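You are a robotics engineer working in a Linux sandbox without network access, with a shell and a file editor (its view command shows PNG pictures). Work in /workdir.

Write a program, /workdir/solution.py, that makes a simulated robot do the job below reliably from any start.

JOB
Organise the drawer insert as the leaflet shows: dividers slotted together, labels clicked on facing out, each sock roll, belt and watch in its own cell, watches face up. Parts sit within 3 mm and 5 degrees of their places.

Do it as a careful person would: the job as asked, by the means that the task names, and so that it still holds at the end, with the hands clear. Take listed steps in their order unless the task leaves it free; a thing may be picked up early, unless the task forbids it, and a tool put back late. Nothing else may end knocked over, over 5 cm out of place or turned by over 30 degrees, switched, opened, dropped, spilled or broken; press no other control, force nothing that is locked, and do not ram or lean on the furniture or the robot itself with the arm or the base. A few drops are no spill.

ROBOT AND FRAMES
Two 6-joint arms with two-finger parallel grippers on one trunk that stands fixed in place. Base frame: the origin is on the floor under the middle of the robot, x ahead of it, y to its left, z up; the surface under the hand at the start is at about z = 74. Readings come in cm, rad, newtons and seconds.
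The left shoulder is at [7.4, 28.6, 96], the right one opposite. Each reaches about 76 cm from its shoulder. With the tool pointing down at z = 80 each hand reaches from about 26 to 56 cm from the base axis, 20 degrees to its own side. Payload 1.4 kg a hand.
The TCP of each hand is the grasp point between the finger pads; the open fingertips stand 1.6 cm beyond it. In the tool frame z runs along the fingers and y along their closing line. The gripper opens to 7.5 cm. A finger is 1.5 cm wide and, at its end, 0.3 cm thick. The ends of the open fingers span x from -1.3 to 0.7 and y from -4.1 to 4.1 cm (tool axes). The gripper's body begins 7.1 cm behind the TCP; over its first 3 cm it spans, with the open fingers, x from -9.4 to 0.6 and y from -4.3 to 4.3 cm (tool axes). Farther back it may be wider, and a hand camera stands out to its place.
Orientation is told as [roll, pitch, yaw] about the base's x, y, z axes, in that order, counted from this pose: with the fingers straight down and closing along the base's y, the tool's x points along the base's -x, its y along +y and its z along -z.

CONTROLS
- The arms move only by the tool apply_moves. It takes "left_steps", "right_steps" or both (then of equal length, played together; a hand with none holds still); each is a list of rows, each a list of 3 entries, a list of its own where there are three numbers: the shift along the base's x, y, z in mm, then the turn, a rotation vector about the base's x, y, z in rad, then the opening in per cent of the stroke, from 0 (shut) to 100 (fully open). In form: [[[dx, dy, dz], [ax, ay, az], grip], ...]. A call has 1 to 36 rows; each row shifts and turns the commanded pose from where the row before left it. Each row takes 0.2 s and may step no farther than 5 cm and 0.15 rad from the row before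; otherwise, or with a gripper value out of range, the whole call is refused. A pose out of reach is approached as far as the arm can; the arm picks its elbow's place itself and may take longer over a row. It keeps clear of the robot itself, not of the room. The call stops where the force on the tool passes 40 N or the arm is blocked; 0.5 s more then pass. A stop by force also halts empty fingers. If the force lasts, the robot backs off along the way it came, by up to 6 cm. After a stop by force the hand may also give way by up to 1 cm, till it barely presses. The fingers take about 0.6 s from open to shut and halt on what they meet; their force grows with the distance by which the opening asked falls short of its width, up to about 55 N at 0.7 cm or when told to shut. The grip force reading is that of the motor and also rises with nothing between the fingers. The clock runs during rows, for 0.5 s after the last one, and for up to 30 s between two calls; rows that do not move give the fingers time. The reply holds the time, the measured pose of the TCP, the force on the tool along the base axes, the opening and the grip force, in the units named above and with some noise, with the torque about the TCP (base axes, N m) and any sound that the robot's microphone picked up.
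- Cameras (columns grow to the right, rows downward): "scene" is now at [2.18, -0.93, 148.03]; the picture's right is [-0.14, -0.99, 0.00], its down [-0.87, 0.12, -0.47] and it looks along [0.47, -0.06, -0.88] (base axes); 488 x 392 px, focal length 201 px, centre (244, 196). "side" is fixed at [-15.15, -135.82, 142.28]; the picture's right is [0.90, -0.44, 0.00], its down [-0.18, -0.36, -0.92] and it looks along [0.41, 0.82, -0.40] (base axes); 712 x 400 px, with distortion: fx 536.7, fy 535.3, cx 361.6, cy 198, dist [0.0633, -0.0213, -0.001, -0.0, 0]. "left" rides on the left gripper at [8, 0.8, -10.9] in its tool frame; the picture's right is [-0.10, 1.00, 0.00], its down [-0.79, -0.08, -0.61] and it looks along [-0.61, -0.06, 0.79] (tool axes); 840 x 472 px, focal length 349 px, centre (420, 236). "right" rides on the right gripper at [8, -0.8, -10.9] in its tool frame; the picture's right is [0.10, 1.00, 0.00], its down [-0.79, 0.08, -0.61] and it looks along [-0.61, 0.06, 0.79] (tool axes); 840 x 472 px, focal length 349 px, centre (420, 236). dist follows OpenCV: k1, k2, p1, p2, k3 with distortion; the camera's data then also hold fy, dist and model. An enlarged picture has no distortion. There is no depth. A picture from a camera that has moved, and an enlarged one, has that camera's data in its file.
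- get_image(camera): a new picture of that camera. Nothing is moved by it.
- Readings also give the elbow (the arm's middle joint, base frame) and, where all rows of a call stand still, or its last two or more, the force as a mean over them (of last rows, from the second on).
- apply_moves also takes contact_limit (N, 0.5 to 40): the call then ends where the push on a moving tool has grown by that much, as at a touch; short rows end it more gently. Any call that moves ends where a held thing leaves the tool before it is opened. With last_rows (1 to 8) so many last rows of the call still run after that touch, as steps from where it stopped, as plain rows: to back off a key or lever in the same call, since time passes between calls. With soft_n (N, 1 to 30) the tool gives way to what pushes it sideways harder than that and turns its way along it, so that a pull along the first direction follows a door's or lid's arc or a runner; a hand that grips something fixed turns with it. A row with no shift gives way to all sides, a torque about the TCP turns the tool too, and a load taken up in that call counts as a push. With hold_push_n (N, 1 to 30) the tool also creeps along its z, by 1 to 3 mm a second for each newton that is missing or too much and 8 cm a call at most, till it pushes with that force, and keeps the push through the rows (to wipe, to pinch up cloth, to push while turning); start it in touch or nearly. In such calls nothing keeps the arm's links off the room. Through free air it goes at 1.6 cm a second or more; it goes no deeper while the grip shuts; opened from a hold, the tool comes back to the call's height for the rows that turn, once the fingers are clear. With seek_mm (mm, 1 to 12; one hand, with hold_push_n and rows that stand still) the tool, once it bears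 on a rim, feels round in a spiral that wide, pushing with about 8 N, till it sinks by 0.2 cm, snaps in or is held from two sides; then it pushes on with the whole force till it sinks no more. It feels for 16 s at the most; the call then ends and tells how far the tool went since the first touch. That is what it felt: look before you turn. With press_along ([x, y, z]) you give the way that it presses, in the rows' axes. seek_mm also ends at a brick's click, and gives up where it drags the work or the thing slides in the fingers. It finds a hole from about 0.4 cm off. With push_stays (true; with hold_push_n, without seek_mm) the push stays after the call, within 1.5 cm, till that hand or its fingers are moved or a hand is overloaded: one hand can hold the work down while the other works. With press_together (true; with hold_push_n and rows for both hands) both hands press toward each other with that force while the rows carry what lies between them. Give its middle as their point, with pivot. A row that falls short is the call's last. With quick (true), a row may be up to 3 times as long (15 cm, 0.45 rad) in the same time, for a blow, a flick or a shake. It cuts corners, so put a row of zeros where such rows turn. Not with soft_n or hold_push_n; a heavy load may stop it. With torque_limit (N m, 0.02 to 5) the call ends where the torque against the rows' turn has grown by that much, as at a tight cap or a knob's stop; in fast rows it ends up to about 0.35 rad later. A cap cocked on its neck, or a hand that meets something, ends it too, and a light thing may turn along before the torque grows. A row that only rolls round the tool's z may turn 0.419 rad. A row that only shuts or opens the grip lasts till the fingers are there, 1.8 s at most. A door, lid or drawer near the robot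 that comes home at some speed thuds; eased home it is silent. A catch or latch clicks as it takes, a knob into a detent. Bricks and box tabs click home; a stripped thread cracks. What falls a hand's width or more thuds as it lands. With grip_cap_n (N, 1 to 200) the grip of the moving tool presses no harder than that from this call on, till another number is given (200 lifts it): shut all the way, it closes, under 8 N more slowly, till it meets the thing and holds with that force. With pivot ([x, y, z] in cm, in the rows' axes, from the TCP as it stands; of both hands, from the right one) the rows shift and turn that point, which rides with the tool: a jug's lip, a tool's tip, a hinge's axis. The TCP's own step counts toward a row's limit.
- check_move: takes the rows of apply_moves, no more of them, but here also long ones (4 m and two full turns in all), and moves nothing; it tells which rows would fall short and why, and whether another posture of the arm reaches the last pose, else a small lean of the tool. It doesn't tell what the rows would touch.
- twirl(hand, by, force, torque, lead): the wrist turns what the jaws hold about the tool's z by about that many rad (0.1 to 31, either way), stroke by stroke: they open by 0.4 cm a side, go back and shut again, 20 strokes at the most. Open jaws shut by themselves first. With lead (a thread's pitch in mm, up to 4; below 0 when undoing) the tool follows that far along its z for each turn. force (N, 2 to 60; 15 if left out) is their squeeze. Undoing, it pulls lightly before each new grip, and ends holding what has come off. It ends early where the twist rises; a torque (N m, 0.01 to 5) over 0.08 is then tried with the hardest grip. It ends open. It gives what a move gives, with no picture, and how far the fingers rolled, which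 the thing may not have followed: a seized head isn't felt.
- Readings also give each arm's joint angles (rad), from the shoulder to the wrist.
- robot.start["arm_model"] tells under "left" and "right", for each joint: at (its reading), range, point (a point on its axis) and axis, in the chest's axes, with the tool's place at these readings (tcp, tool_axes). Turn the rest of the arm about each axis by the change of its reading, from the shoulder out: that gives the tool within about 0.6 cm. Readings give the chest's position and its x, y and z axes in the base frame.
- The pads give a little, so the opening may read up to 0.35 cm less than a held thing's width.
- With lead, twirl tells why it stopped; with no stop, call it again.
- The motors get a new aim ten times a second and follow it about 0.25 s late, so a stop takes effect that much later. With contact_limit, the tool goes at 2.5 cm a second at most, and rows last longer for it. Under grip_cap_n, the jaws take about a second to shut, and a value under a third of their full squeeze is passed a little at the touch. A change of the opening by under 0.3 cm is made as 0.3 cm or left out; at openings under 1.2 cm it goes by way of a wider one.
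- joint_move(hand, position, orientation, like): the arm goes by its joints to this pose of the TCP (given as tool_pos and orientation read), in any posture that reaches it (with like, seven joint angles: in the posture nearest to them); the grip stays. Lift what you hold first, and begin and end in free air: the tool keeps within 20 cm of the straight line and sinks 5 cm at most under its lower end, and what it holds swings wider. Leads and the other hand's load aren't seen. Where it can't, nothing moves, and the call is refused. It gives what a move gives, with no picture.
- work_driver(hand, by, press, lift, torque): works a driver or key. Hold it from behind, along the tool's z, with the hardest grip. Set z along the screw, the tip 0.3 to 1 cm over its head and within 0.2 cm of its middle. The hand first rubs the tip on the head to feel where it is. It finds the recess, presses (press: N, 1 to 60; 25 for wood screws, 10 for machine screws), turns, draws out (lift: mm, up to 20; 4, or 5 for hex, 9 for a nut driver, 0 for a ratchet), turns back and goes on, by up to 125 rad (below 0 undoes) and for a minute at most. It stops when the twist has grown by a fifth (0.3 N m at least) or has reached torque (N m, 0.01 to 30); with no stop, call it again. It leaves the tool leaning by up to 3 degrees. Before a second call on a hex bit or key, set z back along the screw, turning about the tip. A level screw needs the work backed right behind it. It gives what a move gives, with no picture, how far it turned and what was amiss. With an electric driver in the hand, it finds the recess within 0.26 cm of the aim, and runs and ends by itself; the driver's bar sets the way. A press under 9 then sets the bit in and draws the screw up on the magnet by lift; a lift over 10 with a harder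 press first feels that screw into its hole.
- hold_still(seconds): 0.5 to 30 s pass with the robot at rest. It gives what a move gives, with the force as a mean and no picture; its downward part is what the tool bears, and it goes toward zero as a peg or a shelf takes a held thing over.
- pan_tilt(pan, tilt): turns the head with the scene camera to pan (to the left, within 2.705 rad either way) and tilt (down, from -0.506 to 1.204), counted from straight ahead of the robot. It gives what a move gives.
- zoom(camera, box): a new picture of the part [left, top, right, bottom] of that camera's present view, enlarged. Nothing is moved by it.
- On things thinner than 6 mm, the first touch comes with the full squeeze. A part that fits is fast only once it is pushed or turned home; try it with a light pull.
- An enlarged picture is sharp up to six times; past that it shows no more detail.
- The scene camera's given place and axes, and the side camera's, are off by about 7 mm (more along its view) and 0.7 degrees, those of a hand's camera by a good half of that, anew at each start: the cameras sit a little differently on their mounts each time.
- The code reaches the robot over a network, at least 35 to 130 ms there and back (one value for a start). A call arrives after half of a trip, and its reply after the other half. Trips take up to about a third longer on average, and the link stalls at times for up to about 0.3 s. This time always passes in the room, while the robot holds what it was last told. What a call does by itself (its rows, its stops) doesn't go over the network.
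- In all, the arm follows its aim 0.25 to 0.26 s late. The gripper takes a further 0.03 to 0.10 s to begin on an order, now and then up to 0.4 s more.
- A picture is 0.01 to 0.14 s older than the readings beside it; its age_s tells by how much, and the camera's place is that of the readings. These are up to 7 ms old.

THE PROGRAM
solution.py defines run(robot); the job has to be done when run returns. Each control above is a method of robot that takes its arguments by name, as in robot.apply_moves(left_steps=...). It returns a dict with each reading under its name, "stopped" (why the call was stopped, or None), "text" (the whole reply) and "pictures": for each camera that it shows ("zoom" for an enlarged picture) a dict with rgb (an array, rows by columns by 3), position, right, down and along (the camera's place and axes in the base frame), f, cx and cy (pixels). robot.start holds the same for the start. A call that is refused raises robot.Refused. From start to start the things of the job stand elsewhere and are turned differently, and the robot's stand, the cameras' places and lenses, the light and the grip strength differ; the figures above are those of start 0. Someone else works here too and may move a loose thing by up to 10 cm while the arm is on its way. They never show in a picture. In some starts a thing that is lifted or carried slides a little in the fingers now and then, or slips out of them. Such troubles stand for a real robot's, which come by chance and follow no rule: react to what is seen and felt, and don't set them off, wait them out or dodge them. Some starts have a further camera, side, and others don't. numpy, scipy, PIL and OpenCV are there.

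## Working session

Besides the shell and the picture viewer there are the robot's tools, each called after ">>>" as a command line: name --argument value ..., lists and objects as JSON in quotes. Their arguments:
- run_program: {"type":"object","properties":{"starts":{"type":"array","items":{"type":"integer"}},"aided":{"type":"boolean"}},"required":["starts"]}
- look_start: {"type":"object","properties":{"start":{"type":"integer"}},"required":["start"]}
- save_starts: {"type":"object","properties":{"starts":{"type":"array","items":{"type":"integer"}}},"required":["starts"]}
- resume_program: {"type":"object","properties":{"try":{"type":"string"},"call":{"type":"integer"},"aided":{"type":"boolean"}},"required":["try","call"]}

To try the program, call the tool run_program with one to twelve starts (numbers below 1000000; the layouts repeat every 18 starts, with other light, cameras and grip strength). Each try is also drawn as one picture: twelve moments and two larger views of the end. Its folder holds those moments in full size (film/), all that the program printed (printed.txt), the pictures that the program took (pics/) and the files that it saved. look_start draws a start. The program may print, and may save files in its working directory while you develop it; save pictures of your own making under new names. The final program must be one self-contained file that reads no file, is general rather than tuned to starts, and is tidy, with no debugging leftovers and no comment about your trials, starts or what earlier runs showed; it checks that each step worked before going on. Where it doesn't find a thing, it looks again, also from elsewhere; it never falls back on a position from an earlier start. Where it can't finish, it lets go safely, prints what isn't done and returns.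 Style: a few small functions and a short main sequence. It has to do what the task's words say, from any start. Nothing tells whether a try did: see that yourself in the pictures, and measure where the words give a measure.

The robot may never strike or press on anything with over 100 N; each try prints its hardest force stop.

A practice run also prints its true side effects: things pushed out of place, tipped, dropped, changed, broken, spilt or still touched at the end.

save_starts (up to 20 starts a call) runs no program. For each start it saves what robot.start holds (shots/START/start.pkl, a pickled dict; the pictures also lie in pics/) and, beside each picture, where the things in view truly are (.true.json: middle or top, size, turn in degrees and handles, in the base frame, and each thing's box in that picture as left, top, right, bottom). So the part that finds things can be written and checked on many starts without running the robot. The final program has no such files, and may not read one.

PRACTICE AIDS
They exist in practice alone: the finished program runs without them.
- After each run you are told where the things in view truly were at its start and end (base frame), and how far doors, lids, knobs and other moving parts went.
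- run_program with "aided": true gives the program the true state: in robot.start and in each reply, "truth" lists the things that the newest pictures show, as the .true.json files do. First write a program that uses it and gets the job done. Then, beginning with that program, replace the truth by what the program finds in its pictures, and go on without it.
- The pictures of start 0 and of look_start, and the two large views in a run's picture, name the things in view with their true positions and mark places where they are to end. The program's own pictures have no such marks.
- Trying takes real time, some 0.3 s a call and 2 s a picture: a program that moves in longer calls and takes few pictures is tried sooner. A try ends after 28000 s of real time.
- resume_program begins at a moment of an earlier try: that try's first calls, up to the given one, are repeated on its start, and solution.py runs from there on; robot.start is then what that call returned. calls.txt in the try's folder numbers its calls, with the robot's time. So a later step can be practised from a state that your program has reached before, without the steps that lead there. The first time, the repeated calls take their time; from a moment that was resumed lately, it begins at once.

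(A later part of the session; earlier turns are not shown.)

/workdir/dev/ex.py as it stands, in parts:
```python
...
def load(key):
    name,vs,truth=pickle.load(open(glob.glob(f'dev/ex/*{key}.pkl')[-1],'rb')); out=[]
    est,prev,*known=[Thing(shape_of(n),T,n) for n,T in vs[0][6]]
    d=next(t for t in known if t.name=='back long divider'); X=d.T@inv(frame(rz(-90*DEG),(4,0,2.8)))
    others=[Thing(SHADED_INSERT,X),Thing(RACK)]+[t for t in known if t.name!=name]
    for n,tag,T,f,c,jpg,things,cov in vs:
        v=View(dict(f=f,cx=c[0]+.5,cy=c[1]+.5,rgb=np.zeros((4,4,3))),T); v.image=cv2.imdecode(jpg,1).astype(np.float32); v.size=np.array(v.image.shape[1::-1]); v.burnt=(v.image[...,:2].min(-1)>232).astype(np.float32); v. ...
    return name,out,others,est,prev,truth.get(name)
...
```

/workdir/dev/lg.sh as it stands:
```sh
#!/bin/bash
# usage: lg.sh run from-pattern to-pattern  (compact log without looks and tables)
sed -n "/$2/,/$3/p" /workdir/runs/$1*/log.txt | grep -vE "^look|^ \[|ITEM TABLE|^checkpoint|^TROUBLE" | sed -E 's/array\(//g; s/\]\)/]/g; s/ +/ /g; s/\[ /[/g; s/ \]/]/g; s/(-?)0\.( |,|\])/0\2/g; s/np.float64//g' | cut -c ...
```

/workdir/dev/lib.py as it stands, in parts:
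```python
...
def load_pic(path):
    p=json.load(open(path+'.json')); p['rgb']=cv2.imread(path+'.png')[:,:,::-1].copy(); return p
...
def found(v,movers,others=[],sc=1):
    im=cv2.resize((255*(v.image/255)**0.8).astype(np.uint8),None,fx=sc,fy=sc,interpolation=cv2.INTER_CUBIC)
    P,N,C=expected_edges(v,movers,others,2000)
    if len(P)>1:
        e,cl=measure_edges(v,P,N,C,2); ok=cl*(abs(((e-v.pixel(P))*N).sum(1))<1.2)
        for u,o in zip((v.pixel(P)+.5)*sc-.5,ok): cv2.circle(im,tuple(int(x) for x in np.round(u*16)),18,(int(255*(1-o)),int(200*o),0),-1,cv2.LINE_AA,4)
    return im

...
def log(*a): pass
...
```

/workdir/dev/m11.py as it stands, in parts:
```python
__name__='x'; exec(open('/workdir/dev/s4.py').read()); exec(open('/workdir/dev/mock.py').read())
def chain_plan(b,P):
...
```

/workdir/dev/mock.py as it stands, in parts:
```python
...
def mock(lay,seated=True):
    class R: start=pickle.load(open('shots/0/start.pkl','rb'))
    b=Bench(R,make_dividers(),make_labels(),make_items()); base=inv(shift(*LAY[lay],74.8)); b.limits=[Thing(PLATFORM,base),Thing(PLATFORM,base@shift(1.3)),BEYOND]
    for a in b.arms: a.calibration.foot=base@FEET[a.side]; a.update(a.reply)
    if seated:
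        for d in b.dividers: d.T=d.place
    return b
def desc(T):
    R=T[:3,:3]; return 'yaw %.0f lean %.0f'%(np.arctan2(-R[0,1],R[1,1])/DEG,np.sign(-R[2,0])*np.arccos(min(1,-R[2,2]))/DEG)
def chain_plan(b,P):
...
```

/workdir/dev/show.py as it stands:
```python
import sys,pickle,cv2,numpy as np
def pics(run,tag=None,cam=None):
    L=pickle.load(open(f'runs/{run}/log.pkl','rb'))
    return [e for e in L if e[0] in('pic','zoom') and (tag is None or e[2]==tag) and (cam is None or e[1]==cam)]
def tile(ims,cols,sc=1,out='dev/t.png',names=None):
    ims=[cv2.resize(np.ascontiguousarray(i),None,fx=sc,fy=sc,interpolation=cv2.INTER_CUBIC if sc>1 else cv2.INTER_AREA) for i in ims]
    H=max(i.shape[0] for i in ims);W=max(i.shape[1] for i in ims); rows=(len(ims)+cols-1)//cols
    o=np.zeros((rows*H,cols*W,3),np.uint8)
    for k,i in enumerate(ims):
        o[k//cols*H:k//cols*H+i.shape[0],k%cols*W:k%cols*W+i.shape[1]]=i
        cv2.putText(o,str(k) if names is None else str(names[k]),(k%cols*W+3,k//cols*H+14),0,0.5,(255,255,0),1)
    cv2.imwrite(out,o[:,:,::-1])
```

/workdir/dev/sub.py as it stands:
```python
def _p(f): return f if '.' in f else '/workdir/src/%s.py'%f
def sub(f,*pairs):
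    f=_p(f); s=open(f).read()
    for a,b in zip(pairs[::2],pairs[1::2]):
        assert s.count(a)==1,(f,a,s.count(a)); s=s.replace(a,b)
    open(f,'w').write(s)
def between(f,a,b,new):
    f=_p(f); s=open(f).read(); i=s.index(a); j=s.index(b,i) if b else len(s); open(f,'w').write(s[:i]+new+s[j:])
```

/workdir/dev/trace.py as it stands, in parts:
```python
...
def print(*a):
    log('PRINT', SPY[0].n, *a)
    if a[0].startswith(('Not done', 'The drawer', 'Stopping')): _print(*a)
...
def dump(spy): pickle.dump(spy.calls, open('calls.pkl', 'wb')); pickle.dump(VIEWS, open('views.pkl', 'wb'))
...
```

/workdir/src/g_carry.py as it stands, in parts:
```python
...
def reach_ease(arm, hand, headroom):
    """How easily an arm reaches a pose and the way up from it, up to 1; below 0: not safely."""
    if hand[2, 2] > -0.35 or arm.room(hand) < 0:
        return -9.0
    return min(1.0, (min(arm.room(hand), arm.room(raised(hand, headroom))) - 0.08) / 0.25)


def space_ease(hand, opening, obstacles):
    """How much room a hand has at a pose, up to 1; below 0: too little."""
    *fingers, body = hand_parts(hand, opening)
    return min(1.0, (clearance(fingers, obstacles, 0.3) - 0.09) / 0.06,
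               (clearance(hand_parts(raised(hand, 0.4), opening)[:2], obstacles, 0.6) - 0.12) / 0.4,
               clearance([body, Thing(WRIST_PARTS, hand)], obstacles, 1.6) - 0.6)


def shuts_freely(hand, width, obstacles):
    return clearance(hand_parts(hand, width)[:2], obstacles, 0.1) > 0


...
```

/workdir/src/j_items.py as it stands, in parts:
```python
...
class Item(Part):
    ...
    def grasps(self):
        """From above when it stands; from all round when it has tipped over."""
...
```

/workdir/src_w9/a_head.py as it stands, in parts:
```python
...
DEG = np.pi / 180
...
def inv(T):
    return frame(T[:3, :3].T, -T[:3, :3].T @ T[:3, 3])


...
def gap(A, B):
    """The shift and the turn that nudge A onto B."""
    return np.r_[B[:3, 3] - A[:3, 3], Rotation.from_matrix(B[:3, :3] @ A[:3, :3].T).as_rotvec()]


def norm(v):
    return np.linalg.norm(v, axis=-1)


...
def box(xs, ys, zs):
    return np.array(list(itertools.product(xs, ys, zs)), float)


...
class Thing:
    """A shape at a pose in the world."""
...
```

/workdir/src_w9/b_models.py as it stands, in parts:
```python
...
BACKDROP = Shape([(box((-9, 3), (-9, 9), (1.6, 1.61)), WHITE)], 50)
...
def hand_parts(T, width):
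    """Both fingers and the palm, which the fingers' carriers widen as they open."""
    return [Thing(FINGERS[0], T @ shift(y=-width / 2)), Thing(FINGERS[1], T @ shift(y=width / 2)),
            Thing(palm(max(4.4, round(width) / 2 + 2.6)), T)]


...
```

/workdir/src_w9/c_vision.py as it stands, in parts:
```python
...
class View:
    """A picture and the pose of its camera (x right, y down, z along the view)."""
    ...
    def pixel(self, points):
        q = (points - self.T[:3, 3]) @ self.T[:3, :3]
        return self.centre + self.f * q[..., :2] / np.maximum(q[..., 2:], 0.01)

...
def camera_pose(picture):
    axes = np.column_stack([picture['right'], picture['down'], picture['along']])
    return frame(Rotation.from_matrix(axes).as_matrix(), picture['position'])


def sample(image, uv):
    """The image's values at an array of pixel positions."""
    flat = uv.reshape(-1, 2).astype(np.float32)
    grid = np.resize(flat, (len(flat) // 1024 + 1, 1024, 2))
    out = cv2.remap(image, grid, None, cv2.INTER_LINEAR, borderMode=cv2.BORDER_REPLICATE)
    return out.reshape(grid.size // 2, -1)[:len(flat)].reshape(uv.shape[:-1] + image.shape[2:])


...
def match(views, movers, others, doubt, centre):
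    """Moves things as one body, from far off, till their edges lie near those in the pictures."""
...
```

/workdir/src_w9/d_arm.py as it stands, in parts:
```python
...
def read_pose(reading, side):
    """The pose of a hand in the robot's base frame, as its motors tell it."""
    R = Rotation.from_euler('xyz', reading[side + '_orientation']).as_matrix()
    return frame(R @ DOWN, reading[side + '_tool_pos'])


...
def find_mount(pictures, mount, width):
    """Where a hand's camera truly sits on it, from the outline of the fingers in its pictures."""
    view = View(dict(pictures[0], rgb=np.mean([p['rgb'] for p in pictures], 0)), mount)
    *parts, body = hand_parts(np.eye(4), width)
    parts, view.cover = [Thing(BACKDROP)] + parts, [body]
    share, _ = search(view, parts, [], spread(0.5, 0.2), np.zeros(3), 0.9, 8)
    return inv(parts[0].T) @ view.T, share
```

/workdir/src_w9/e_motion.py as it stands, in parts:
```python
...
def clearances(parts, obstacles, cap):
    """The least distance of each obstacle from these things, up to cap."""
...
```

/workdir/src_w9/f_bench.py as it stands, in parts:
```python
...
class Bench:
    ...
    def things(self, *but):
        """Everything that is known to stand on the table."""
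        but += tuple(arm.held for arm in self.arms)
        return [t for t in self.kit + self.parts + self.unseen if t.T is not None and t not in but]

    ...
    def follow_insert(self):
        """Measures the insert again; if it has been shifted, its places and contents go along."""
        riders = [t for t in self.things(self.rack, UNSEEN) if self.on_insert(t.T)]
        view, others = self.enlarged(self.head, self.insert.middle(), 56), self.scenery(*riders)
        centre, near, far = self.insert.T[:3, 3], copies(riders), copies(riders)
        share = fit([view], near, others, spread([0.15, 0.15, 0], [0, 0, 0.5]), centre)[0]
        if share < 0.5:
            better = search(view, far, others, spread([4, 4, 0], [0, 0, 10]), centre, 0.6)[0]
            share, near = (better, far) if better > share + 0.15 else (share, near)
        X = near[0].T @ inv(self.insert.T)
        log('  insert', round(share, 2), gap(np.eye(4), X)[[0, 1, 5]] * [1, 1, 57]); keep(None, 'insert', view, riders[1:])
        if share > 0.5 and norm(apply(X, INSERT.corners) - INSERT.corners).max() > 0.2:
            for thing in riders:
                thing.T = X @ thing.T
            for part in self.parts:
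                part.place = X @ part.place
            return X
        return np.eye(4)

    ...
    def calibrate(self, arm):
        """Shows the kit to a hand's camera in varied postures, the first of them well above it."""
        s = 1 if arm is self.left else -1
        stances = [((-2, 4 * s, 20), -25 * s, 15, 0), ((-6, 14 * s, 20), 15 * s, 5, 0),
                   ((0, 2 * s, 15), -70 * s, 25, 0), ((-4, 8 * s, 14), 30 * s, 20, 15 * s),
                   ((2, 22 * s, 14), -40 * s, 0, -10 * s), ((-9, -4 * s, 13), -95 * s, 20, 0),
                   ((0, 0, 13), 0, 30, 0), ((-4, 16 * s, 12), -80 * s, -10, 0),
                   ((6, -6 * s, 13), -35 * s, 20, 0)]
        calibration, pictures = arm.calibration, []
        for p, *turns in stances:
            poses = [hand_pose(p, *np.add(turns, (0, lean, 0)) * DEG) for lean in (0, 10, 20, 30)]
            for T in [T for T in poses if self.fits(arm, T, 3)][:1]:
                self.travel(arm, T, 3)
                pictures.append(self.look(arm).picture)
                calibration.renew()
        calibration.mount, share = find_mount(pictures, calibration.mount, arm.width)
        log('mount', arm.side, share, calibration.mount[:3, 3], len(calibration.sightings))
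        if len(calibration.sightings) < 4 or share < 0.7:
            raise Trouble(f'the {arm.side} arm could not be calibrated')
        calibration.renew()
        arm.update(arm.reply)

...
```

```bash
cd /workdir && cat dev/lib.py; ls runs/031_start87/pics | head -30; grep -h "^mount" runs/0[23][0-9]*/log.txt | awk '{print $3}' | sort -n | head -12 | tr '\n' ' '; grep -h "^mount" runs/03*/log.txt | sed 's/\[/ /; s/\]//' | awk '{printf "%s %.2f %s %s %s | ", substr($2,1,1),$3,$4,$5,$6}'
```

```text
import sys,pickle,glob,json,time,os
os.chdir('/workdir'); sys.path.insert(0,'/workdir/dev')
for _f in sorted(glob.glob('/workdir/src/[a-y]_*.py')): exec(compile(open(_f).read(),_f,'exec'))
from show import pics,tile
from scipy.optimize import least_squares
np.set_printoptions(precision=2,suppress=True,linewidth=170)
def load_pic(path):
    p=json.load(open(path+'.json')); p['rgb']=cv2.imread(path+'.png')[:,:,::-1].copy(); return p
def overlay(view,movers,others=[],sc=1,col=(255,0,0),im=None,gamma=0.75):
    if im is None: im=cv2.resize((255*(view.image/255)**gamma).astype(np.uint8),None,fx=sc,fy=sc,interpolation=cv2.INTER_CUBIC)
    P=expected_edges(view,movers,others,3000)[0]
    for u in (view.pixel(P)+0.5)*sc-0.5: cv2.circle(im,tuple(int(x) for x in np.round(u*16)),11,col,-1,cv2.LINE_AA,4)
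    return im
def render(view,things,k=2):
    W,H=view.size//k; uv=np.stack(np.meshgrid(np.arange(W),np.arange(H)),-1).reshape(-1,2)*float(k)
    return (np.exp(cast(view,things,uv)[1])-12).clip(0,255).reshape(H,W,3).astype(np.uint8)
def views(run,want=lambda n,tag:True):
    out=[]
    for n,tag,T,f,c,jpg,things,*cov in pickle.load(open(glob.glob(f'runs/{run}*')[0]+'/views.pkl','rb')):
        if not want(n,tag): continue
        v=View(dict(f=f,cx=c[0]+.5,cy=c[1]+.5,rgb=np.zeros((4,4,3))),T); v.image=cv2.imdecode(jpg,1).astype(np.float32); v.size=np.array(v.image.shape[1::-1]); v.burnt=(v.image[...,:2].min(-1)>232).astype(np.float32); v.n,v.tag,v.things=n,tag,things; v.cover=[Thing(cshape(sol),U) for U,sol in cov[0]] if cov else []; out.append(v)
    return out
KIT=Shape(insert_solids()+rack_solids())
def rack(): return [Thing(KIT)]+[Thing(LONG if y<26 else SHORT,shift(2,y,2)) for y in RACK_Y]
def found(v,movers,others=[],sc=1):
    im=cv2.resize((255*(v.image/255)**0.8).astype(np.uint8),None,fx=sc,fy=sc,interpolation=cv2.INTER_CUBIC)
    P,N,C=expected_edges(v,movers,others,2000)
    if len(P)>1:
        e,cl=measure_edges(v,P,N,C,2); ok=cl*(abs(((e-v.pixel(P))*N).sum(1))<1.2)
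        for u,o in zip((v.pixel(P)+.5)*sc-.5,ok): cv2.circle(im,tuple(int(x) for x in np.round(u*16)),18,(int(255*(1-o)),int(200*o),0),-1,cv2.LINE_AA,4)
    return im

_CS={}
def cshape(sol):
    k=np.vstack(sol).tobytes()
    if k not in _CS: _CS[k]=Shape([(c,BLACK) for c in sol],50)
    return _CS[k]
def shape_of(n): return LABELS[n][0] if n in LABELS else ITEMS[n][0] if n in ITEMS else LONG if 'long' in n else SHORT
def things_of(v): return [Thing(shape_of(n),T,n) for n,T in v.things]
def log(*a): pass
def keep(*a): pass
000_left.json
000_left.png
000_right.json
000_right.png
000_scene.json
000_scene.png
000_side.json
000_side.png
005_scene.json
005_scene.png
006_zoom.json
006_zoom.png
007_zoom.json
007_zoom.png
008_zoom.json
008_zoom.png
012_right.json
012_right.png
015_right.json
015_right.png
018_right.json
018_right.png
020_right.json
020_right.png
023_right.json
023_right.png
026_right.json
026_right.png
029_right.json
029_right.png
0.6549943841241036 0.8321537683353778 0.8859108619742992 0.8964279910380707 0.8982479721703872 0.9020632554892201 0.9035674434794941 0.9042470050839223 0.912827614805106 0.9168902075759314 0.9190736110628928 0.9305047906159206 r 1.00 7.74 -1.08 -10.52 | l 0.99 7.95 0.59 -10.59 | r 0.92 8.02 -0.93 -10.92 | l 0.90 8.03 0.51 -10.64 | r 0.99 8.46 -0.82 -11.43 | l 1.00 7.65 0.73 -10.17 | r 1.00 8.52 -1.31 -11.27 | l 0.97 8. 0.39 -11.15 | r 1.00 7.66 -1.17 -10.16 | l 1.00 8.46 0.99 -11.4 | r 1.00 7.88 -0.99 -11.04 | l 0.99 7.94 0.92 -10.8 | r 0.98 8.05 -0.3 -10.77 | l 0.97 7.57 0.71 -10.51 | r 0.99 7.61 -0.78 -10.96 | l 1.00 7.78 0.55 -11.04 | r 0.95 7.89 -1.24 -10.4 | l 0.99 7.7 0.68 -10.93 | r 0.95 7.84 -0.69 -11.22 | l 1.00 8.04 0.99 -10.58 | r 0.96 7.76 -0.85 -10.16 | l 0.99 7.76 0.97 -10.87 | r 1.00 7.36 -1.03 -10.37 | l 0.97 7.1 1.08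 -9.99 | r 0.99 8.2 -0.38 -11.68 | l 0.98 8.68 1.07 -11.37 | r 1.00 7.99 -0.62 -11.27 | l 1.00 7.96 0.15 -10.9 | r 1.00 7.83 -0.78 -10.97 | l 0.98 8.37 0.47 -11.21 | r 0.65 8.51 -0.84 -11.36 | r 0.98 6.72 -0.63 -10.12 | l 0.99 7.65 0.57 -10.04 | r 1.00 7.44 -0.34 -10.33 | l 0.99 8.38 1.03 -11.53 | r 1.00 8.31 -0.75 -10.96 | l 0.98 8.22 0.85 -11.06 | r 0.98 8.52 -0.47 -11.31 | l 1.00 7.57 0.63 -10.37 | r 0.96 8.36 -0.88 -11.3 | l 1.00 8.73 0.69 -11.34 | r 0.98 7.6 -0.58 -10.81 | l 1.00 7.99 0.97 -10.75 | r 0.83 7.84 -1.18 -10.43 | l 0.93 7.18 0.43 -10.49 | r 0.97 7.58 -0.35 -10.95 | l 1.00 7.51 0.36 -10.48 | 
```

```bash
cd /workdir && cat > dev/f1.py <<'E'
exec(open('/workdir/dev/lib.py').read())
def mount_case(run,side):
    fs=sorted(glob.glob(f'runs/{run}/pics/*_{side}.png'))[1:]
    n=int([l for l in open(f'runs/{run}/log.txt') if l.startswith('mount '+side)][0].split()[-1])
    ps=[load_pic(f[:-4]) for f in fs[:n]]
    st=pickle.load(open('shots/0/start.pkl','rb'))
    calls=pickle.load(open(f'runs/{run}/calls.pkl','rb'))
    r=[c[3] for c in calls if c[1]=='apply_moves' and side+'_steps' in c[2]][3]
    return ps,inv(read_pose(st,side))@camera_pose(st['pictures'][side]),r[side+'_width']
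if __name__=='__main__':
  ims=[]
  for run,side in (('031_start87','right'),('031_start94','right')):
    ps,m,w=mount_case(run,side); print(w,ps[0]['f'])
    for k in range(3):
        M,share=find_mount(ps,m,w); print(M[:3,3],share,gap(m,M)[3:]/DEG)
    v=View(dict(ps[0],rgb=np.mean([p['rgb'] for p in ps],0)),M); *parts,body=hand_parts(np.eye(4),w); v.cover=[body]
    ims.append(found(v,[Thing(BACKDROP)]+parts,[],1.5)[250:])
  cv2.imwrite('dev/t.png',np.vstack(ims)[:,:,::-1])
E
timeout 200 python dev/f1.py
```

```text
7.5 348.9
[  8.51  -0.83 -11.36] 0.6547365735598986 [ 0.3   0.12 -0.22]
[  8.52  -0.84 -11.36] 0.6548654068875513 [ 0.28  0.11 -0.24]
[  8.52  -0.84 -11.36] 0.6545112536606893 [ 0.28  0.11 -0.24]
7.5 348.9
[  7.84  -1.15 -10.43] 0.8458532495318506 [ 0.3  -0.03 -0.11]
[  7.84  -1.15 -10.43] 0.8568582328674857 [ 0.31 -0.04 -0.1 ]
[  7.84  -1.15 -10.43] 0.8460798445643449 [ 0.3  -0.03 -0.12]
```

View /workdir/dev/t.png

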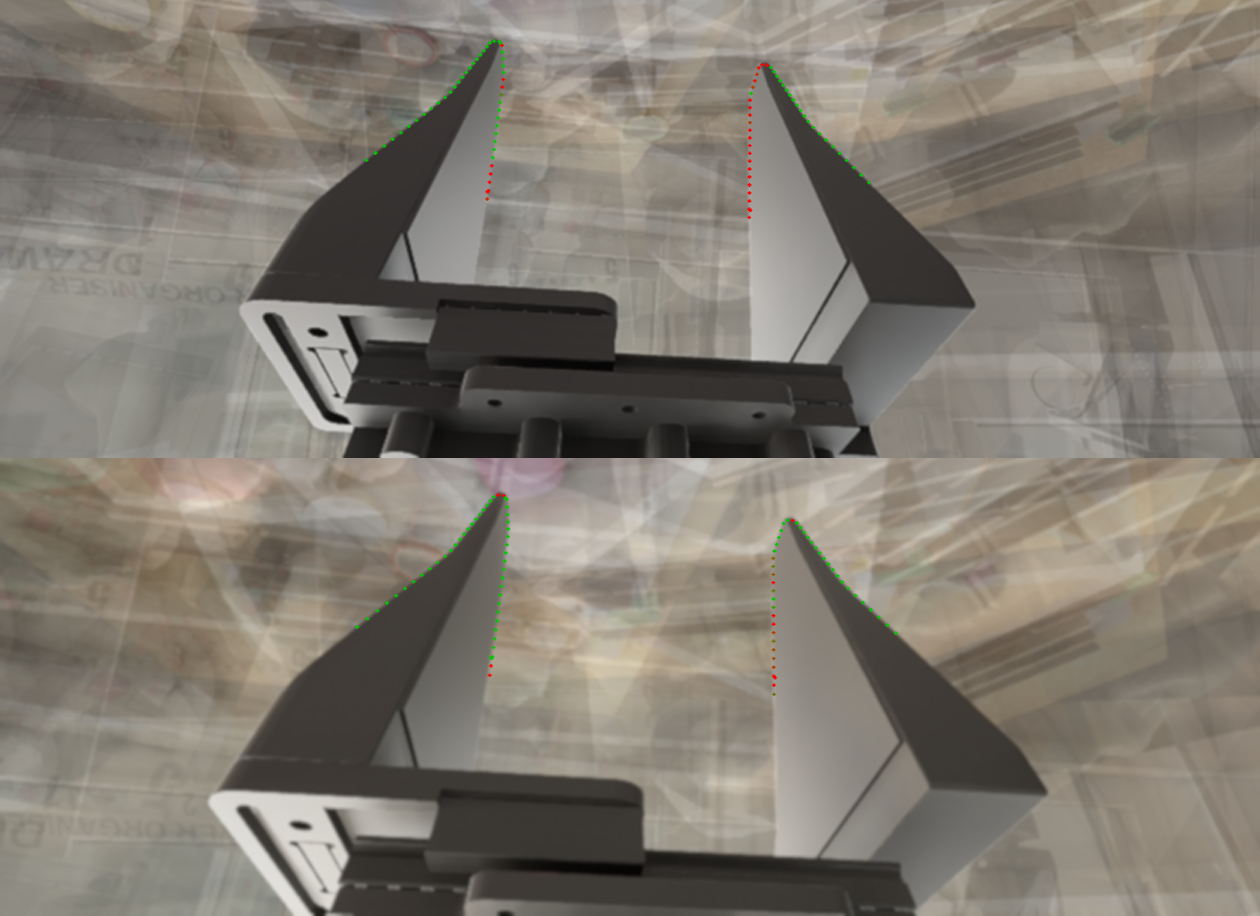

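```bash
cd /workdir && python - <<'E'
exec(open('dev/sub.py').read())
sub('d_arm',"""    view = View(dict(pictures[0], rgb=np.mean([p['rgb'] for p in pictures], 0)), mount)
""","""    pads = View(pictures[0], mount).pixel(box((-1.5, -0.5), (-width / 2, width / 2), (-3, -1)))
    dark = [(sample(p['rgb'], pads).mean() + 20) ** -3 for p in pictures]     # glare on them hides it
    view = View(dict(pictures[0], rgb=np.average([p['rgb'] for p in pictures], 0, dark)), mount)
""")
sub('f_bench',"share < 0.7:\n            raise","share < 0.5:\n            raise")
E
cat > dev/f2.py <<'E'
__name__='x'; exec(open('/workdir/dev/f1.py').read())
for run in ['031_start%d'%k for k in (84,85,86,87,88,93,94,95)]+['030_start73']:
  for side in ('right','left'):
    try: ps,m,w=mount_case(run,side)
    except IndexError: continue
    M,share=find_mount(ps,m,w); print(run,side,M[:3,3],round(share,2),[l for l in open(f'runs/{run}/log.txt') if l.startswith('mount '+side)][0][10:].strip())
E
timeout 400 python dev/f2.py; dev/lg.sh 031_start91 "located pink" "NO PLAN" | head; grep -A3 "NO PLAN pink" runs/031_start91/log.txt | head -4
```

```text
031_start84 right [  8.19  -0.37 -11.68] 0.98 t 0.99 [  8.2   -0.38 -11.68] 9
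031_start84 left [  8.68   1.09 -11.37] 0.99 0.9787234042553191 [  8.68   1.07 -11.37] 9
031_start85 right [  8.    -0.63 -11.27] 1.0 t 1.0 [  7.99  -0.62 -11.27] 8
031_start85 left [  7.97   0.16 -10.9 ] 1.0 1.0 [  7.96   0.15 -10.9 ] 9
031_start86 right [  7.84  -0.78 -10.96] 1.0 t 1.0 [  7.83  -0.78 -10.97] 8
031_start86 left [  8.37   0.47 -11.22] 0.98 0.9791666666666666 [  8.37   0.47 -11.21] 9
031_start87 right [  8.55  -0.83 -11.39] 1.0 t 0.6549943841241036 [  8.51  -0.84 -11.36] 8
031_start88 right [  6.73  -0.62 -10.11] 0.98 t 0.9789473684210527 [  6.72  -0.63 -10.12] 8
031_start88 left [  7.65   0.58 -10.04] 0.99 0.9878048780487805 [  7.65   0.57 -10.04] 9
031_start93 right [  7.6   -0.58 -10.81] 0.98 t 0.9791666666666666 [  7.6   -0.58 -10.81] 8
031_start93 left [  7.99   0.98 -10.75] 1.0 1.0 [  7.99   0.97 -10.75] 9
031_start94 right [  7.83  -1.16 -10.42] 0.84 t 0.8321537683353778 [  7.84  -1.18 -10.43] 8
031_start94 left [  7.19   0.44 -10.5 ] 0.9 0.9320237028123659 [  7.18   0.43 -10.49] 9
031_start95 right [  7.59  -0.35 -10.95] 1.0 t 0.973473713439487 [  7.58  -0.35 -10.95] 8
031_start95 left [  7.51   0.36 -10.48] 1.0 1.0 [  7.51   0.36 -10.48] 9
030_start73 right [  8.02  -0.93 -10.94] 0.98 t 0.9168902075759314 [  8.02  -0.93 -10.92] 9
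030_start73 left [  8.03   0.48 -10.66] 0.96 0.9042470050839223 [  8.03   0.51 -10.64] 9
 located pink label 0.91 0.6 ([10.24, 39.32, 0.89], [0.01, -0.01, 1.], [1. , 0.02, -0.01])
NO PLAN pink label [[0.01 0.02 1. 10.24]
 located pink label 0.92 0.75 ([10.24, 39.32, 0.88], [0.01, 0 , 1.], [1. , 0.02, -0.01])
NO PLAN pink label [[0.01 0.02 1. 10.24]
NO PLAN pink label [[ 0.01  0.02  1.   10.24]
 [-0.01 -1.    0.02 39.32]
 [ 1.   -0.01 -0.01  0.89]
 [ 0.    0.    0.    1.  ]]
```

```bash
cd /workdir && cat > dev/n1.py <<'E'
# collect first located label poses per layout from logs
import glob,re,pickle,numpy as np
out={}
for f in sorted(glob.glob('runs/0[23]*/log.txt')):
    run,s=re.match(r'runs/(\d+)_start(\d+)',f).groups() if 'start' in f else (0,None)
    if int(run)<23 or int(run) in (24,25,28): continue
    t=open(f).read()
    for name in ('pink','green','yellow'):
        for m in re.finditer(r'located %s label ([\d.]+) [\d.]+ \((.*)\)'%name,t):
            if float(m.group(1))<0.5: continue
            p,x,z=eval(m.group(2),{'array':np.array}); z=z/np.linalg.norm(z); x=x-z*(x@z); x/=np.linalg.norm(x)
            T=np.eye(4); T[:3,:3]=np.c_[x,np.cross(z,x),z]; T[:3,3]=p
            out.setdefault((int(s)%18,name),[]).append(T); break
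pickle.dump(out,open('dev/labs.pkl','wb'))
np.set_printoptions(precision=1,suppress=True)
for lay in range(18):
    print(lay,' | '.join('%s %d %s x%s z%s'%(n[0],len(out[lay,n]),out[lay,n][-1][:3,3],out[lay,n][-1][:3,0],out[lay,n][-1][:3,2]) if (lay,n) in out and out[lay,n][-1][2,3]<2.3 else n[0]+(' stand' if (lay,n) in out else ' ?') for n in ('pink','green','yellow')))
E
python dev/n1.py | sed -E 's/ +/ /g; s/\[ /[/g; s/ \]/]/g'
```

```text
0 p 2 [18.9 37.2 0.9] x[-0. 0. 1.] z[0.2 1. -0.] | g 2 [-1.9 42.6 0.9] x[0. 0. 1.] z[-0.9 -0.5 0.] | y 2 [6.5 39.9 0.9] x[0. 0. 1.] z[0.5 0.9 -0.]
1 p 2 [10.2 39.3 0.9] x[0. -0. 1.] z[1. 0. -0.] | g 2 [-14.9 31.7 0.9] x[0. 0. 1.] z[-0.3 -0.9 0.] | y 2 [16.2 38.9 0.9] x[-0. -0. 1.] z[-0.9 -0.4 -0.]
2 p 2 [8. 44.6 0.7] x[-0. 0.2 1.] z[-0.7 -0.7 0.2] | g 2 [-14. 40.6 0.9] x[0. 0. 1.] z[-0.8 -0.6 0.] | y stand
3 p 2 [9.9 44.7 0.7] x[0. 0.2 1.] z[0.4 -0.9 0.2] | g 2 [-15.3 40.2 0.8] x[-0.2 -0. 1.] z[0.8 0.6 0.2] | y stand
4 p 2 [11.1 44.7 0.8] x[-0. 0.2 1.] z[0.3 -0.9 0.2] | g 2 [-14.1 30.4 0.8] x[0. -0. 1.] z[0.5 -0.8 -0.] | y 2 [17.1 42.7 0.9] x[0. -0. 1.] z[1. -0.2 -0.]
5 p 2 [14.2 40.4 0.9] x[-0. 0. 1.] z[-1. 0.1 -0.] | g 1 [-17.5 41.3 -0.2] x[-0.9 0.4 -0.] z[0. -0. -1.] | y 2 [7.9 42.1 0.9] x[0. 0. 1.] z[0.8 0.6 -0.]
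6 p 1 [20.1 43.6 0.7] x[0.2 -0. 1.] z[0.1 1. -0.] | g 1 [-4.3 42. 0.9] x[-0. -0. 1.] z[0.9 0.3 0.] | y 1 [7.6 40. 0.9] x[0. -0. 1.] z[-0.7 0.7 0.]
7 p 1 [18. 45.4 0.6] x[-0. 0.2 1.] z[0.7 0.7 -0.2] | g 1 [-11.2 43.8 0.9] x[0. -0. 1.] z[0.9 -0.3 -0.] | y 1 [20.4 39. 0.6] x[0.2 0. 1.] z[-0.1 1. -0.]
8 p 1 [9.2 41.2 0.9] x[-0. 0. 1.] z[0.4 0.9 0.] | g 1 [-5.5 42.5 0.9] x[0. -0. 1.] z[-0.8 0.6 0.] | y 1 [19.6 34.6 0.8] x[0.3 -0. 1.] z[0.5 -0.9 -0.2]
9 p 1 [16.6 39.6 0.9] x[0. -0. 1.] z[-0.8 0.5 0.] | g 1 [-2.6 43.3 0.9] x[-0. -0. 1.] z[0.9 0.5 0.] | y stand
10 p ? | g ? | y ?
11 p ? | g ? | y ?
12 p 1 [5. 39.1 0.9] x[0. 0. 1.] z[-0. 1. -0.] | g 1 [-12. 40.4 0.9] x[0. 0. 1.] z[0.1 -1. 0.] | y 1 [16.4 40.9 1.] x[-0. 0. 1.] z[1. -0.1 0.]
13 p 1 [7.6 40.2 0.9] x[0. -0. 1.] z[-0.7 0.7 0.] | g 1 [-11.3 40.7 0.9] x[-0. -0. 1.] z[0.9 0.5 0.] | y stand
14 p 1 [9.2 42.6 0.9] x[-0. -0. 1.] z[-1. 0.2 0.] | g 1 [-9.6 39.2 0.9] x[-0.1 0. 1.] z[1. -0.2 0.1] | y stand
15 p ? | g ? | y ?
16 p 1 [9. 43.6 0.9] x[0. 0. 1.] z[0.8 0.6 -0.] | g 1 [-3.8 41.7 0.9] x[0. 0. 1.] z[-0.7 -0.7 0.] | y 1 [15.1 45.6 0.6] x[0. 0.2 1.] z[-0.9 0.4 -0.1]
17 p 1 [21.4 43.9 -0.2] x[1. -0.2 0.] z[0. 0. -1.] | g 1 [-12.8 30.4 0.9] x[0. -0. 1.] z[0.8 0.7 -0.] | y 1 [2.1 45. 0.7] x[0. 0.2 1.] z[-0.7 -0.7 0.2]
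```

```bash
cd /workdir && cat > dev/n2.py <<'E'
exec(open('/workdir/dev/mock.py').read())
L=pickle.load(open('dev/labs.pkl','rb'))
def setup(lay,k=-1):
    b=mock(lay,True)
    for l in b.labels: l.T=L[lay,l.name.split()[0]][k]
    return b
if __name__=='__main__':
  for lay in map(int,sys.argv[1:]):
    if (lay,'pink') not in L: continue
    b=setup(lay)
    for l in b.labels: print(lay,l.name[0],chain_plan(b,l).replace('yaw ','').replace('lean ',''),flush=True)
E
(timeout 500 python dev/n2.py 0 1 2 3 4 5 6 7 > /tmp/a.txt &  timeout 500 python dev/n2.py 8 9 12 13 14 16 17 > /tmp/b.txt; wait); cat /tmp/a.txt /tmp/b.txt | cut -c1-260
```

```text
0 p 5s l w4.4 c0.0 [-104 -29 e1.0/0.9] -> set_(2,28)[-0 -5 e1.0/1.0] | l w4.4 c0.0 [-0 38 e0.7/1.0] -> hang(-8,16)[90 -52 e0.7/1.0] | l w1.7 c0.0 [-0 -0 e1.0/1.0] -> clic(-12,8)[-90 -0 e1.0/1.0]
0 g 2s l w4.4 c0.0 [31 37 e0.2/1.0] -> hang(-8,16)[90 -52 e0.7/1.0] | l w1.7 c0.0 [-0 7 e1.0/1.0] -> clic(-12,-4)[-90 7 e1.0/1.0]
0 y 5s l w4.4 c0.0 [59 -1 e1.0/1.0] -> set_(2,28)[90 -0 e1.0/1.0] | l w4.4 c0.0 [-90 38 e1.0/0.2] -> hang(-8,16)[90 -52 e0.7/1.0] | l w1.7 c0.0 [-0 15 e1.0/1.0] -> clic(-12,-11)[-90 15 e1.0/1.0]
1 p 6s FAIL
1 g 2s l w4.4 c0.0 [70 37 e1.0/1.0] -> hang(0,16)[90 -52 e1.0/1.0] | l w1.7 c0.0 [-0 15 e1.0/1.0] -> clic(-12,-4)[-90 15 e1.0/1.0]
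1 y 2s l w4.4 c0.0 [25 38 e1.0/0.7] -> hang(-8,16)[90 -52 e0.9/1.0] | l w1.7 c0.0 [-0 22 e1.0/1.0] -> clic(-12,-11)[-90 22 e1.0/1.0]
2 p 3s l w4.4 c0.0 [46 30 e1.0/1.0] -> hang(-8,16)[90 -52 e1.0/1.0] | l w1.7 c0.0 [-0 -0 e1.0/1.0] -> clic(-12,8)[-90 -0 e1.0/1.0]
2 g 5s l w4.4 c0.0 [37 -8 e1.0/1.0] -> set_(2,28)[-0 -7 e1.0/1.0] | l w4.4 c0.0 [-0 38 e1.0/1.0] -> hang(-8,16)[90 -52 e1.0/1.0] | l w1.7 c0.0 [-0 -0 e1.0/1.0] -> clic(-12,-4)[-90 -0 e1.0/1.0]
2 y 0s l w1.7 c0.0 [-90 7 e0.2/1.0] -> clic(-12,-11)[-90 7 e0.9/1.0]
3 p 3s l w1.6 c0.7 [25 15 e0.7/0.9] -> set_(2,28)[-90 15 e0.8/1.0] | l w4.4 c0.0 [-0 38 e1.0/1.0] -> hang(-8,16)[90 -52 e1.0/1.0] | l w1.7 c0.0 [-0 -0 e1.0/1.0] -> clic(-12,8)[-90 -0 e1.0/1.0]
3 g 2s l w4.4 c0.0 [38 -28 e0.6/0.8] -> hang(0,16)[-90 52 e0.7/1.0] | l w1.7 c0.0 [-0 -0 e1.0/1.0] -> clic(-12,-4)[-90 -0 e1.0/1.0]
3 y 0s l w1.7 c0.3 [-90 -1 e0.0/1.0] -> clic(-12,-11)[-90 -0 e0.6/1.0]
4 p 3s l w1.6 c1.0 [19 18 e0.9/0.2] -> set_(2,28)[-90 15 e0.7/1.0] | l w4.4 c0.0 [-0 38 e1.0/1.0] -> hang(-8,16)[90 -52 e1.0/1.0] | l w1.7 c0.0 [-0 -0 e1.0/1.0] -> clic(-12,8)[-90 -0 e1.0/1.0]
4 g 4s l w4.4 c0.0 [123 9 e0.4/1.0] -> set_(2,28)[-0 8 e1.0/1.0] | l w4.4 c0.0 [-0 38 e1.0/1.0] -> hang(-8,16)[90 -52 e1.0/1.0] | l w1.7 c0.0 [-0 -0 e1.0/1.0] -> clic(-12,-4)[-90 -0 e1.0/1.0]
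4 y 4s l w4.4 c0.0 [-9 29 e1.0/1.0] -> set_(2,28)[90 5 e1.0/1.0] | l w4.4 c0.0 [-90 30 e0.1/1.0] -> hang(-8,16)[90 -60 e1.0/0.1] | l w1.7 c0.0 [-0 7 e1.0/1.0] -> clic(-12,-11)[-90 7 e1.0/1.0]
5 p 2s l w4.4 c0.0 [-8 31 e1.0/0.6] -> hang(-8,16)[90 -60 e0.6/0.1] | l w1.7 c0.0 [-0 -0 e1.0/1.0] -> clic(-12,8)[-90 -0 e1.0/1.0]
5 g 4s l w4.4 c0.0 [-22 61 e0.9/1.0] -> set_(2,28)[-0 -5 e0.4/1.0] | l w4.4 c0.0 [-0 38 e1.0/1.0] -> hang(-8,16)[90 -52 e1.0/1.0] | l w1.7 c0.0 [-0 -0 e1.0/1.0] -> clic(-12,-4)[-90 -0 e1.0/1.0]
5 y 4s l w1.6 c0.7 [128 -15 e0.1/1.0] -> set_(2,28)[-90 -15 e1.0/0.3] | l w4.4 c0.0 [-0 38 e1.0/1.0] -> hang(-8,16)[90 -52 e1.0/1.0] | l w1.7 c0.0 [-0 7 e1.0/1.0] -> clic(-12,-11)[-90 7 e1.0/1.0]
6 p 4s l w1.6 c0.7 [-5 31 e1.0/1.0] -> set_(2,28)[-0 45 e0.8/1.0] | l w4.4 c0.0 [-90 38 e0.2/0.2] -> hang(-8,16)[90 -52 e1.0/1.0] | l w1.7 c0.0 [-0 -0 e1.0/1.0] -> clic(-12,8)[-90 -0 e1.0/1.0]
6 g 2s l w4.4 c0.0 [19 -21 e0.2/1.0] -> hang(0,16)[-90 68 e0.6/1.0] | l w1.7 c0.0 [-0 -0 e1.0/1.0] -> clic(-12,-4)[-90 -0 e1.0/1.0]
6 y 2s l w4.4 c0.0 [-45 38 e1.0/1.0] -> hang(-8,16)[90 -52 e1.0/1.0] | l w1.7 c0.0 [-0 7 e1.0/1.0] -> clic(-12,-11)[-90 7 e1.0/1.0]
7 p 4s l w4.4 c0.0 [43 30 e1.0/1.0] -> set_(2,28)[90 13 e0.7/1.0] | l w4.4 c0.0 [-90 38 e1.0/0.2] -> hang(-8,16)[90 -52 e0.9/1.0] | l w1.7 c0.0 [-0 -0 e1.0/1.0] -> clic(-12,8)[-90 -0 e1.0/1.0]
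7 g 4s l w1.6 c0.7 [71 1 e1.0/1.0] -> set_(2,28)[-90 -0 e1.0/1.0] | l w4.4 c0.0 [-0 38 e1.0/1.0] -> hang(0,16)[90 -52 e1.0/1.0] | l w1.7 c0.0 [-0 15 e1.0/1.0] -> clic(-12,-4)[-90 15 e1.0/1.0]
7 y 4s l w1.6 c1.0 [4 32 e1.0/1.0] -> set_(2,28)[-0 45 e1.0/1.0] | l w4.4 c0.0 [-90 38 e1.0/0.2] -> hang(-8,16)[90 -52 e0.9/1.0] | l w1.7 c0.0 [-0 22 e1.0/1.0] -> clic(-12,-11)[-90 22 e1.0/1.0]
8 p 4s l w1.6 c0.7 [-22 16 e1.0/0.9] -> set_(2,28)[90 15 e1.0/1.0] | l w4.4 c0.0 [-0 38 e0.6/1.0] -> hang(-8,16)[90 -52 e1.0/1.0] | l w1.7 c0.0 [-0 -0 e1.0/1.0] -> clic(-12,8)[-90 -0 e1.0/1.0]
8 g 4s l w1.6 c0.7 [52 -15 e1.0/0.9] -> set_(2,28)[90 -15 e1.0/1.0] | l w4.4 c0.0 [-0 38 e0.6/1.0] -> hang(-8,16)[90 -52 e1.0/1.0] | l w1.7 c0.0 [-0 -0 e1.0/1.0] -> clic(-12,-4)[-90 -0 e1.0/1.0]
8 y 10s l w1.6 c1.0 [29 31 e1.0/1.0] -> set_(2,28)[-0 45 e-0.0/1.0] | l w4.4 c0.0 [90 0 e1.0/1.0] -> set_(2,28)[-0 0 e1.0/1.0] | l w4.4 c0.0 [-0 38 e0.6/1.0] -> hang(-8,16)[90 -52 e1.0/1.0] | l w1.7 c0.0 [-0 -0 e1.0/1.0] -> clic(-12,-11)[-90 -0 e1.0/1.0]
9 p 2s l w4.4 c0.0 [-33 37 e1.0/1.0] -> hang(-8,16)[90 -52 e1.0/1.0] | l w1.7 c0.0 [-0 -0 e1.0/1.0] -> clic(-12,8)[-90 -0 e1.0/1.0]
9 g 4s l w1.6 c0.7 [-59 -1 e1.0/1.0] -> set_(2,28)[90 0 e1.0/1.0] | l w4.4 c0.0 [-0 38 e1.0/1.0] -> hang(-8,16)[90 -52 e1.0/1.0] | l w1.7 c0.0 [-0 -0 e1.0/1.0] -> clic(-12,-4)[-90 -0 e1.0/1.0]
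9 y 0s l w1.7 c0.3 [-90 -1 e0.0/1.0] -> clic(-12,-11)[-90 -0 e0.6/1.0]
12 p 5s l w1.6 c0.7 [-0 15 e1.0/1.0] -> set_(2,28)[90 15 e0.8/1.0] | l w4.4 c0.0 [-0 38 e1.0/1.0] -> hang(-8,16)[90 -52 e1.0/1.0] | l w1.7 c0.0 [-0 7 e1.0/1.0] -> clic(-12,8)[-90 7 e1.0/1.0]
12 g 3s l w4.4 c0.0 [95 -23 e1.0/0.4] -> set_(2,28)[-0 3 e0.6/1.0] | l w4.4 c0.0 [-0 38 e1.0/1.0] -> hang(-8,16)[90 -52 e1.0/1.0] | l w1.7 c0.0 [-0 15 e1.0/1.0] -> clic(-12,-4)[-90 15 e1.0/1.0]
12 y 3s l w4.4 c0.0 [-6 39 e1.0/0.0] -> set_(2,28)[90 13 e0.8/1.0] | l w4.4 c0.0 [-90 38 e1.0/0.2] -> hang(-8,16)[90 -52 e1.0/1.0] | l w1.7 c0.0 [-0 30 e1.0/1.0] -> clic(-12,-11)[-90 30 e1.0/1.0]
13 p 2s l w4.4 c0.0 [-47 38 e1.0/0.5] -> hang(-8,16)[90 -52 e1.0/1.0] | l w1.7 c0.0 [-0 -0 e1.0/1.0] -> clic(-12,8)[-90 -0 e1.0/1.0]
13 g 4s l w1.6 c0.7 [119 -7 e1.0/1.0] -> set_(2,28)[-90 -8 e1.0/1.0] | l w4.4 c0.0 [-0 38 e1.0/1.0] -> hang(-8,16)[90 -52 e1.0/1.0] | l w1.7 c0.0 [-0 -0 e1.0/1.0] -> clic(-12,-4)[-90 -0 e1.0/1.0]
13 y 2s l w1.7 c0.3 [-90 -15 e0.1/1.0] -> hang(-8,16)[-0 -15 e0.1/1.0] | l w1.7 c0.0 [-0 7 e1.0/1.0] -> clic(-12,-11)[-90 7 e1.0/1.0]
14 p 2s l w4.4 c0.0 [-14 38 e1.0/1.0] -> hang(-8,16)[90 -52 e1.0/1.0] | l w1.7 c0.0 [-0 -0 e1.0/1.0] -> clic(-12,8)[-90 -0 e1.0/1.0]
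14 g 4s l w4.4 c0.0 [-12 42 e1.0/0.3] -> set_(2,28)[90 13 e1.0/1.0] | l w4.4 c0.0 [-90 30 e0.3/1.0] -> hang(-8,16)[90 -60 e1.0/0.1] | l w1.7 c0.0 [-0 -0 e1.0/1.0] -> clic(-12,-4)[-90 -0 e1.0/1.0]
14 y 0s l w1.7 c0.0 [-90 -1 e0.1/1.0] -> clic(-12,-11)[-90 -0 e0.3/1.0]
16 p 5s l w1.6 c0.7 [124 -7 e0.6/1.0] -> set_(2,28)[-90 -8 e1.0/1.0] | l w4.4 c0.0 [-0 38 e1.0/1.0] -> hang(-8,16)[90 -52 e1.0/1.0] | l w1.7 c0.0 [-0 -0 e1.0/1.0] -> clic(-12,8)[-90 -0 e1.0/1.0]
16 g 5s l w4.4 c0.0 [47 0 e1.0/1.0] -> set_(2,28)[-0 0 e1.0/1.0] | l w4.4 c0.0 [-0 38 e1.0/1.0] -> hang(-8,16)[90 -52 e1.0/1.0] | l w1.7 c0.0 [-0 -0 e1.0/1.0] -> clic(-12,-4)[-90 -0 e1.0/1.0]
16 y 4s l w1.6 c1.0 [65 27 e0.9/1.0] -> set_(2,28)[45 44 e1.0/0.5] | l w4.4 c0.0 [-45 38 e1.0/0.2] -> hang(-8,16)[90 -52 e1.0/1.0] | l w1.7 c0.0 [-0 -0 e1.0/1.0] -> clic(-12,-11)[-90 -0 e1.0/1.0]
17 p 12s l w4.4 c0.0 [-14 46 e1.0/0.5] -> set_(2,28)[90 15 e0.7/1.0] | l w4.4 c0.0 [-90 38 e1.0/0.3] -> set_(2,28)[90 -27 e1.0/0.5] | l w4.4 c0.0 [90 0 e1.0/1.0] -> set_(2,28)[-0 0 e1.0/1.0] | l w4.4 c0.0 [-0 38 e1.0/1.0] -> hang(0,16)[90 -52 e1.0/1.0] | l w1.
17 g 2s l w4.4 c0.0 [41 -22 e1.0/1.0] -> hang(0,16)[-90 68 e0.8/1.0] | l w1.7 c0.0 [-0 15 e1.0/1.0] -> clic(-12,-4)[-90 15 e1.0/1.0]
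17 y 2s l w4.4 c0.0 [47 30 e1.0/0.5] -> hang(-8,16)[90 -52 e0.9/1.0] | l w1.7 c0.0 [-0 22 e1.0/1.0] -> clic(-12,-11)[-90 22 e1.0/1.0]
```

```bash
cd /workdir && cat > dev/n3.py <<'E'
__name__='x'; exec(open('/workdir/dev/n2.py').read())
for k in (0,1):
    b=setup(1,k); P=b.labels[0]; print(P.T[:3,3],P.T[:3,2]); obs=b.things(P)+b.limits
    for g in P.grasps():
        h=P.T@g.T; r=reach_ease(b.left,h,6)
        if r>-0.3:
            s=space_ease(h,g.width+1,obs)
            if s>-1.2: print(g.width,g.cost,desc(h),round(r,2),round(s,2),shuts_freely(h,g.width,obs),clearances(hand_parts(h,g.width+1)[:2],obs,1).min().round(2))
    print(chain_plan(b,P))
E
timeout 200 python dev/n3.py; grep "MOVE pink label" runs/02*_start{1,37,55}/log.txt 2>/dev/null | cut -c1-200
```

```text
[10.25 39.33  0.89] [ 1.    0.02 -0.02]
7s FAIL
[10.24 39.32  0.89] [ 1.    0.02 -0.01]
1.6 1.03 yaw -89 lean -1 0.44 -1.11 True 0.02
5s FAIL
```

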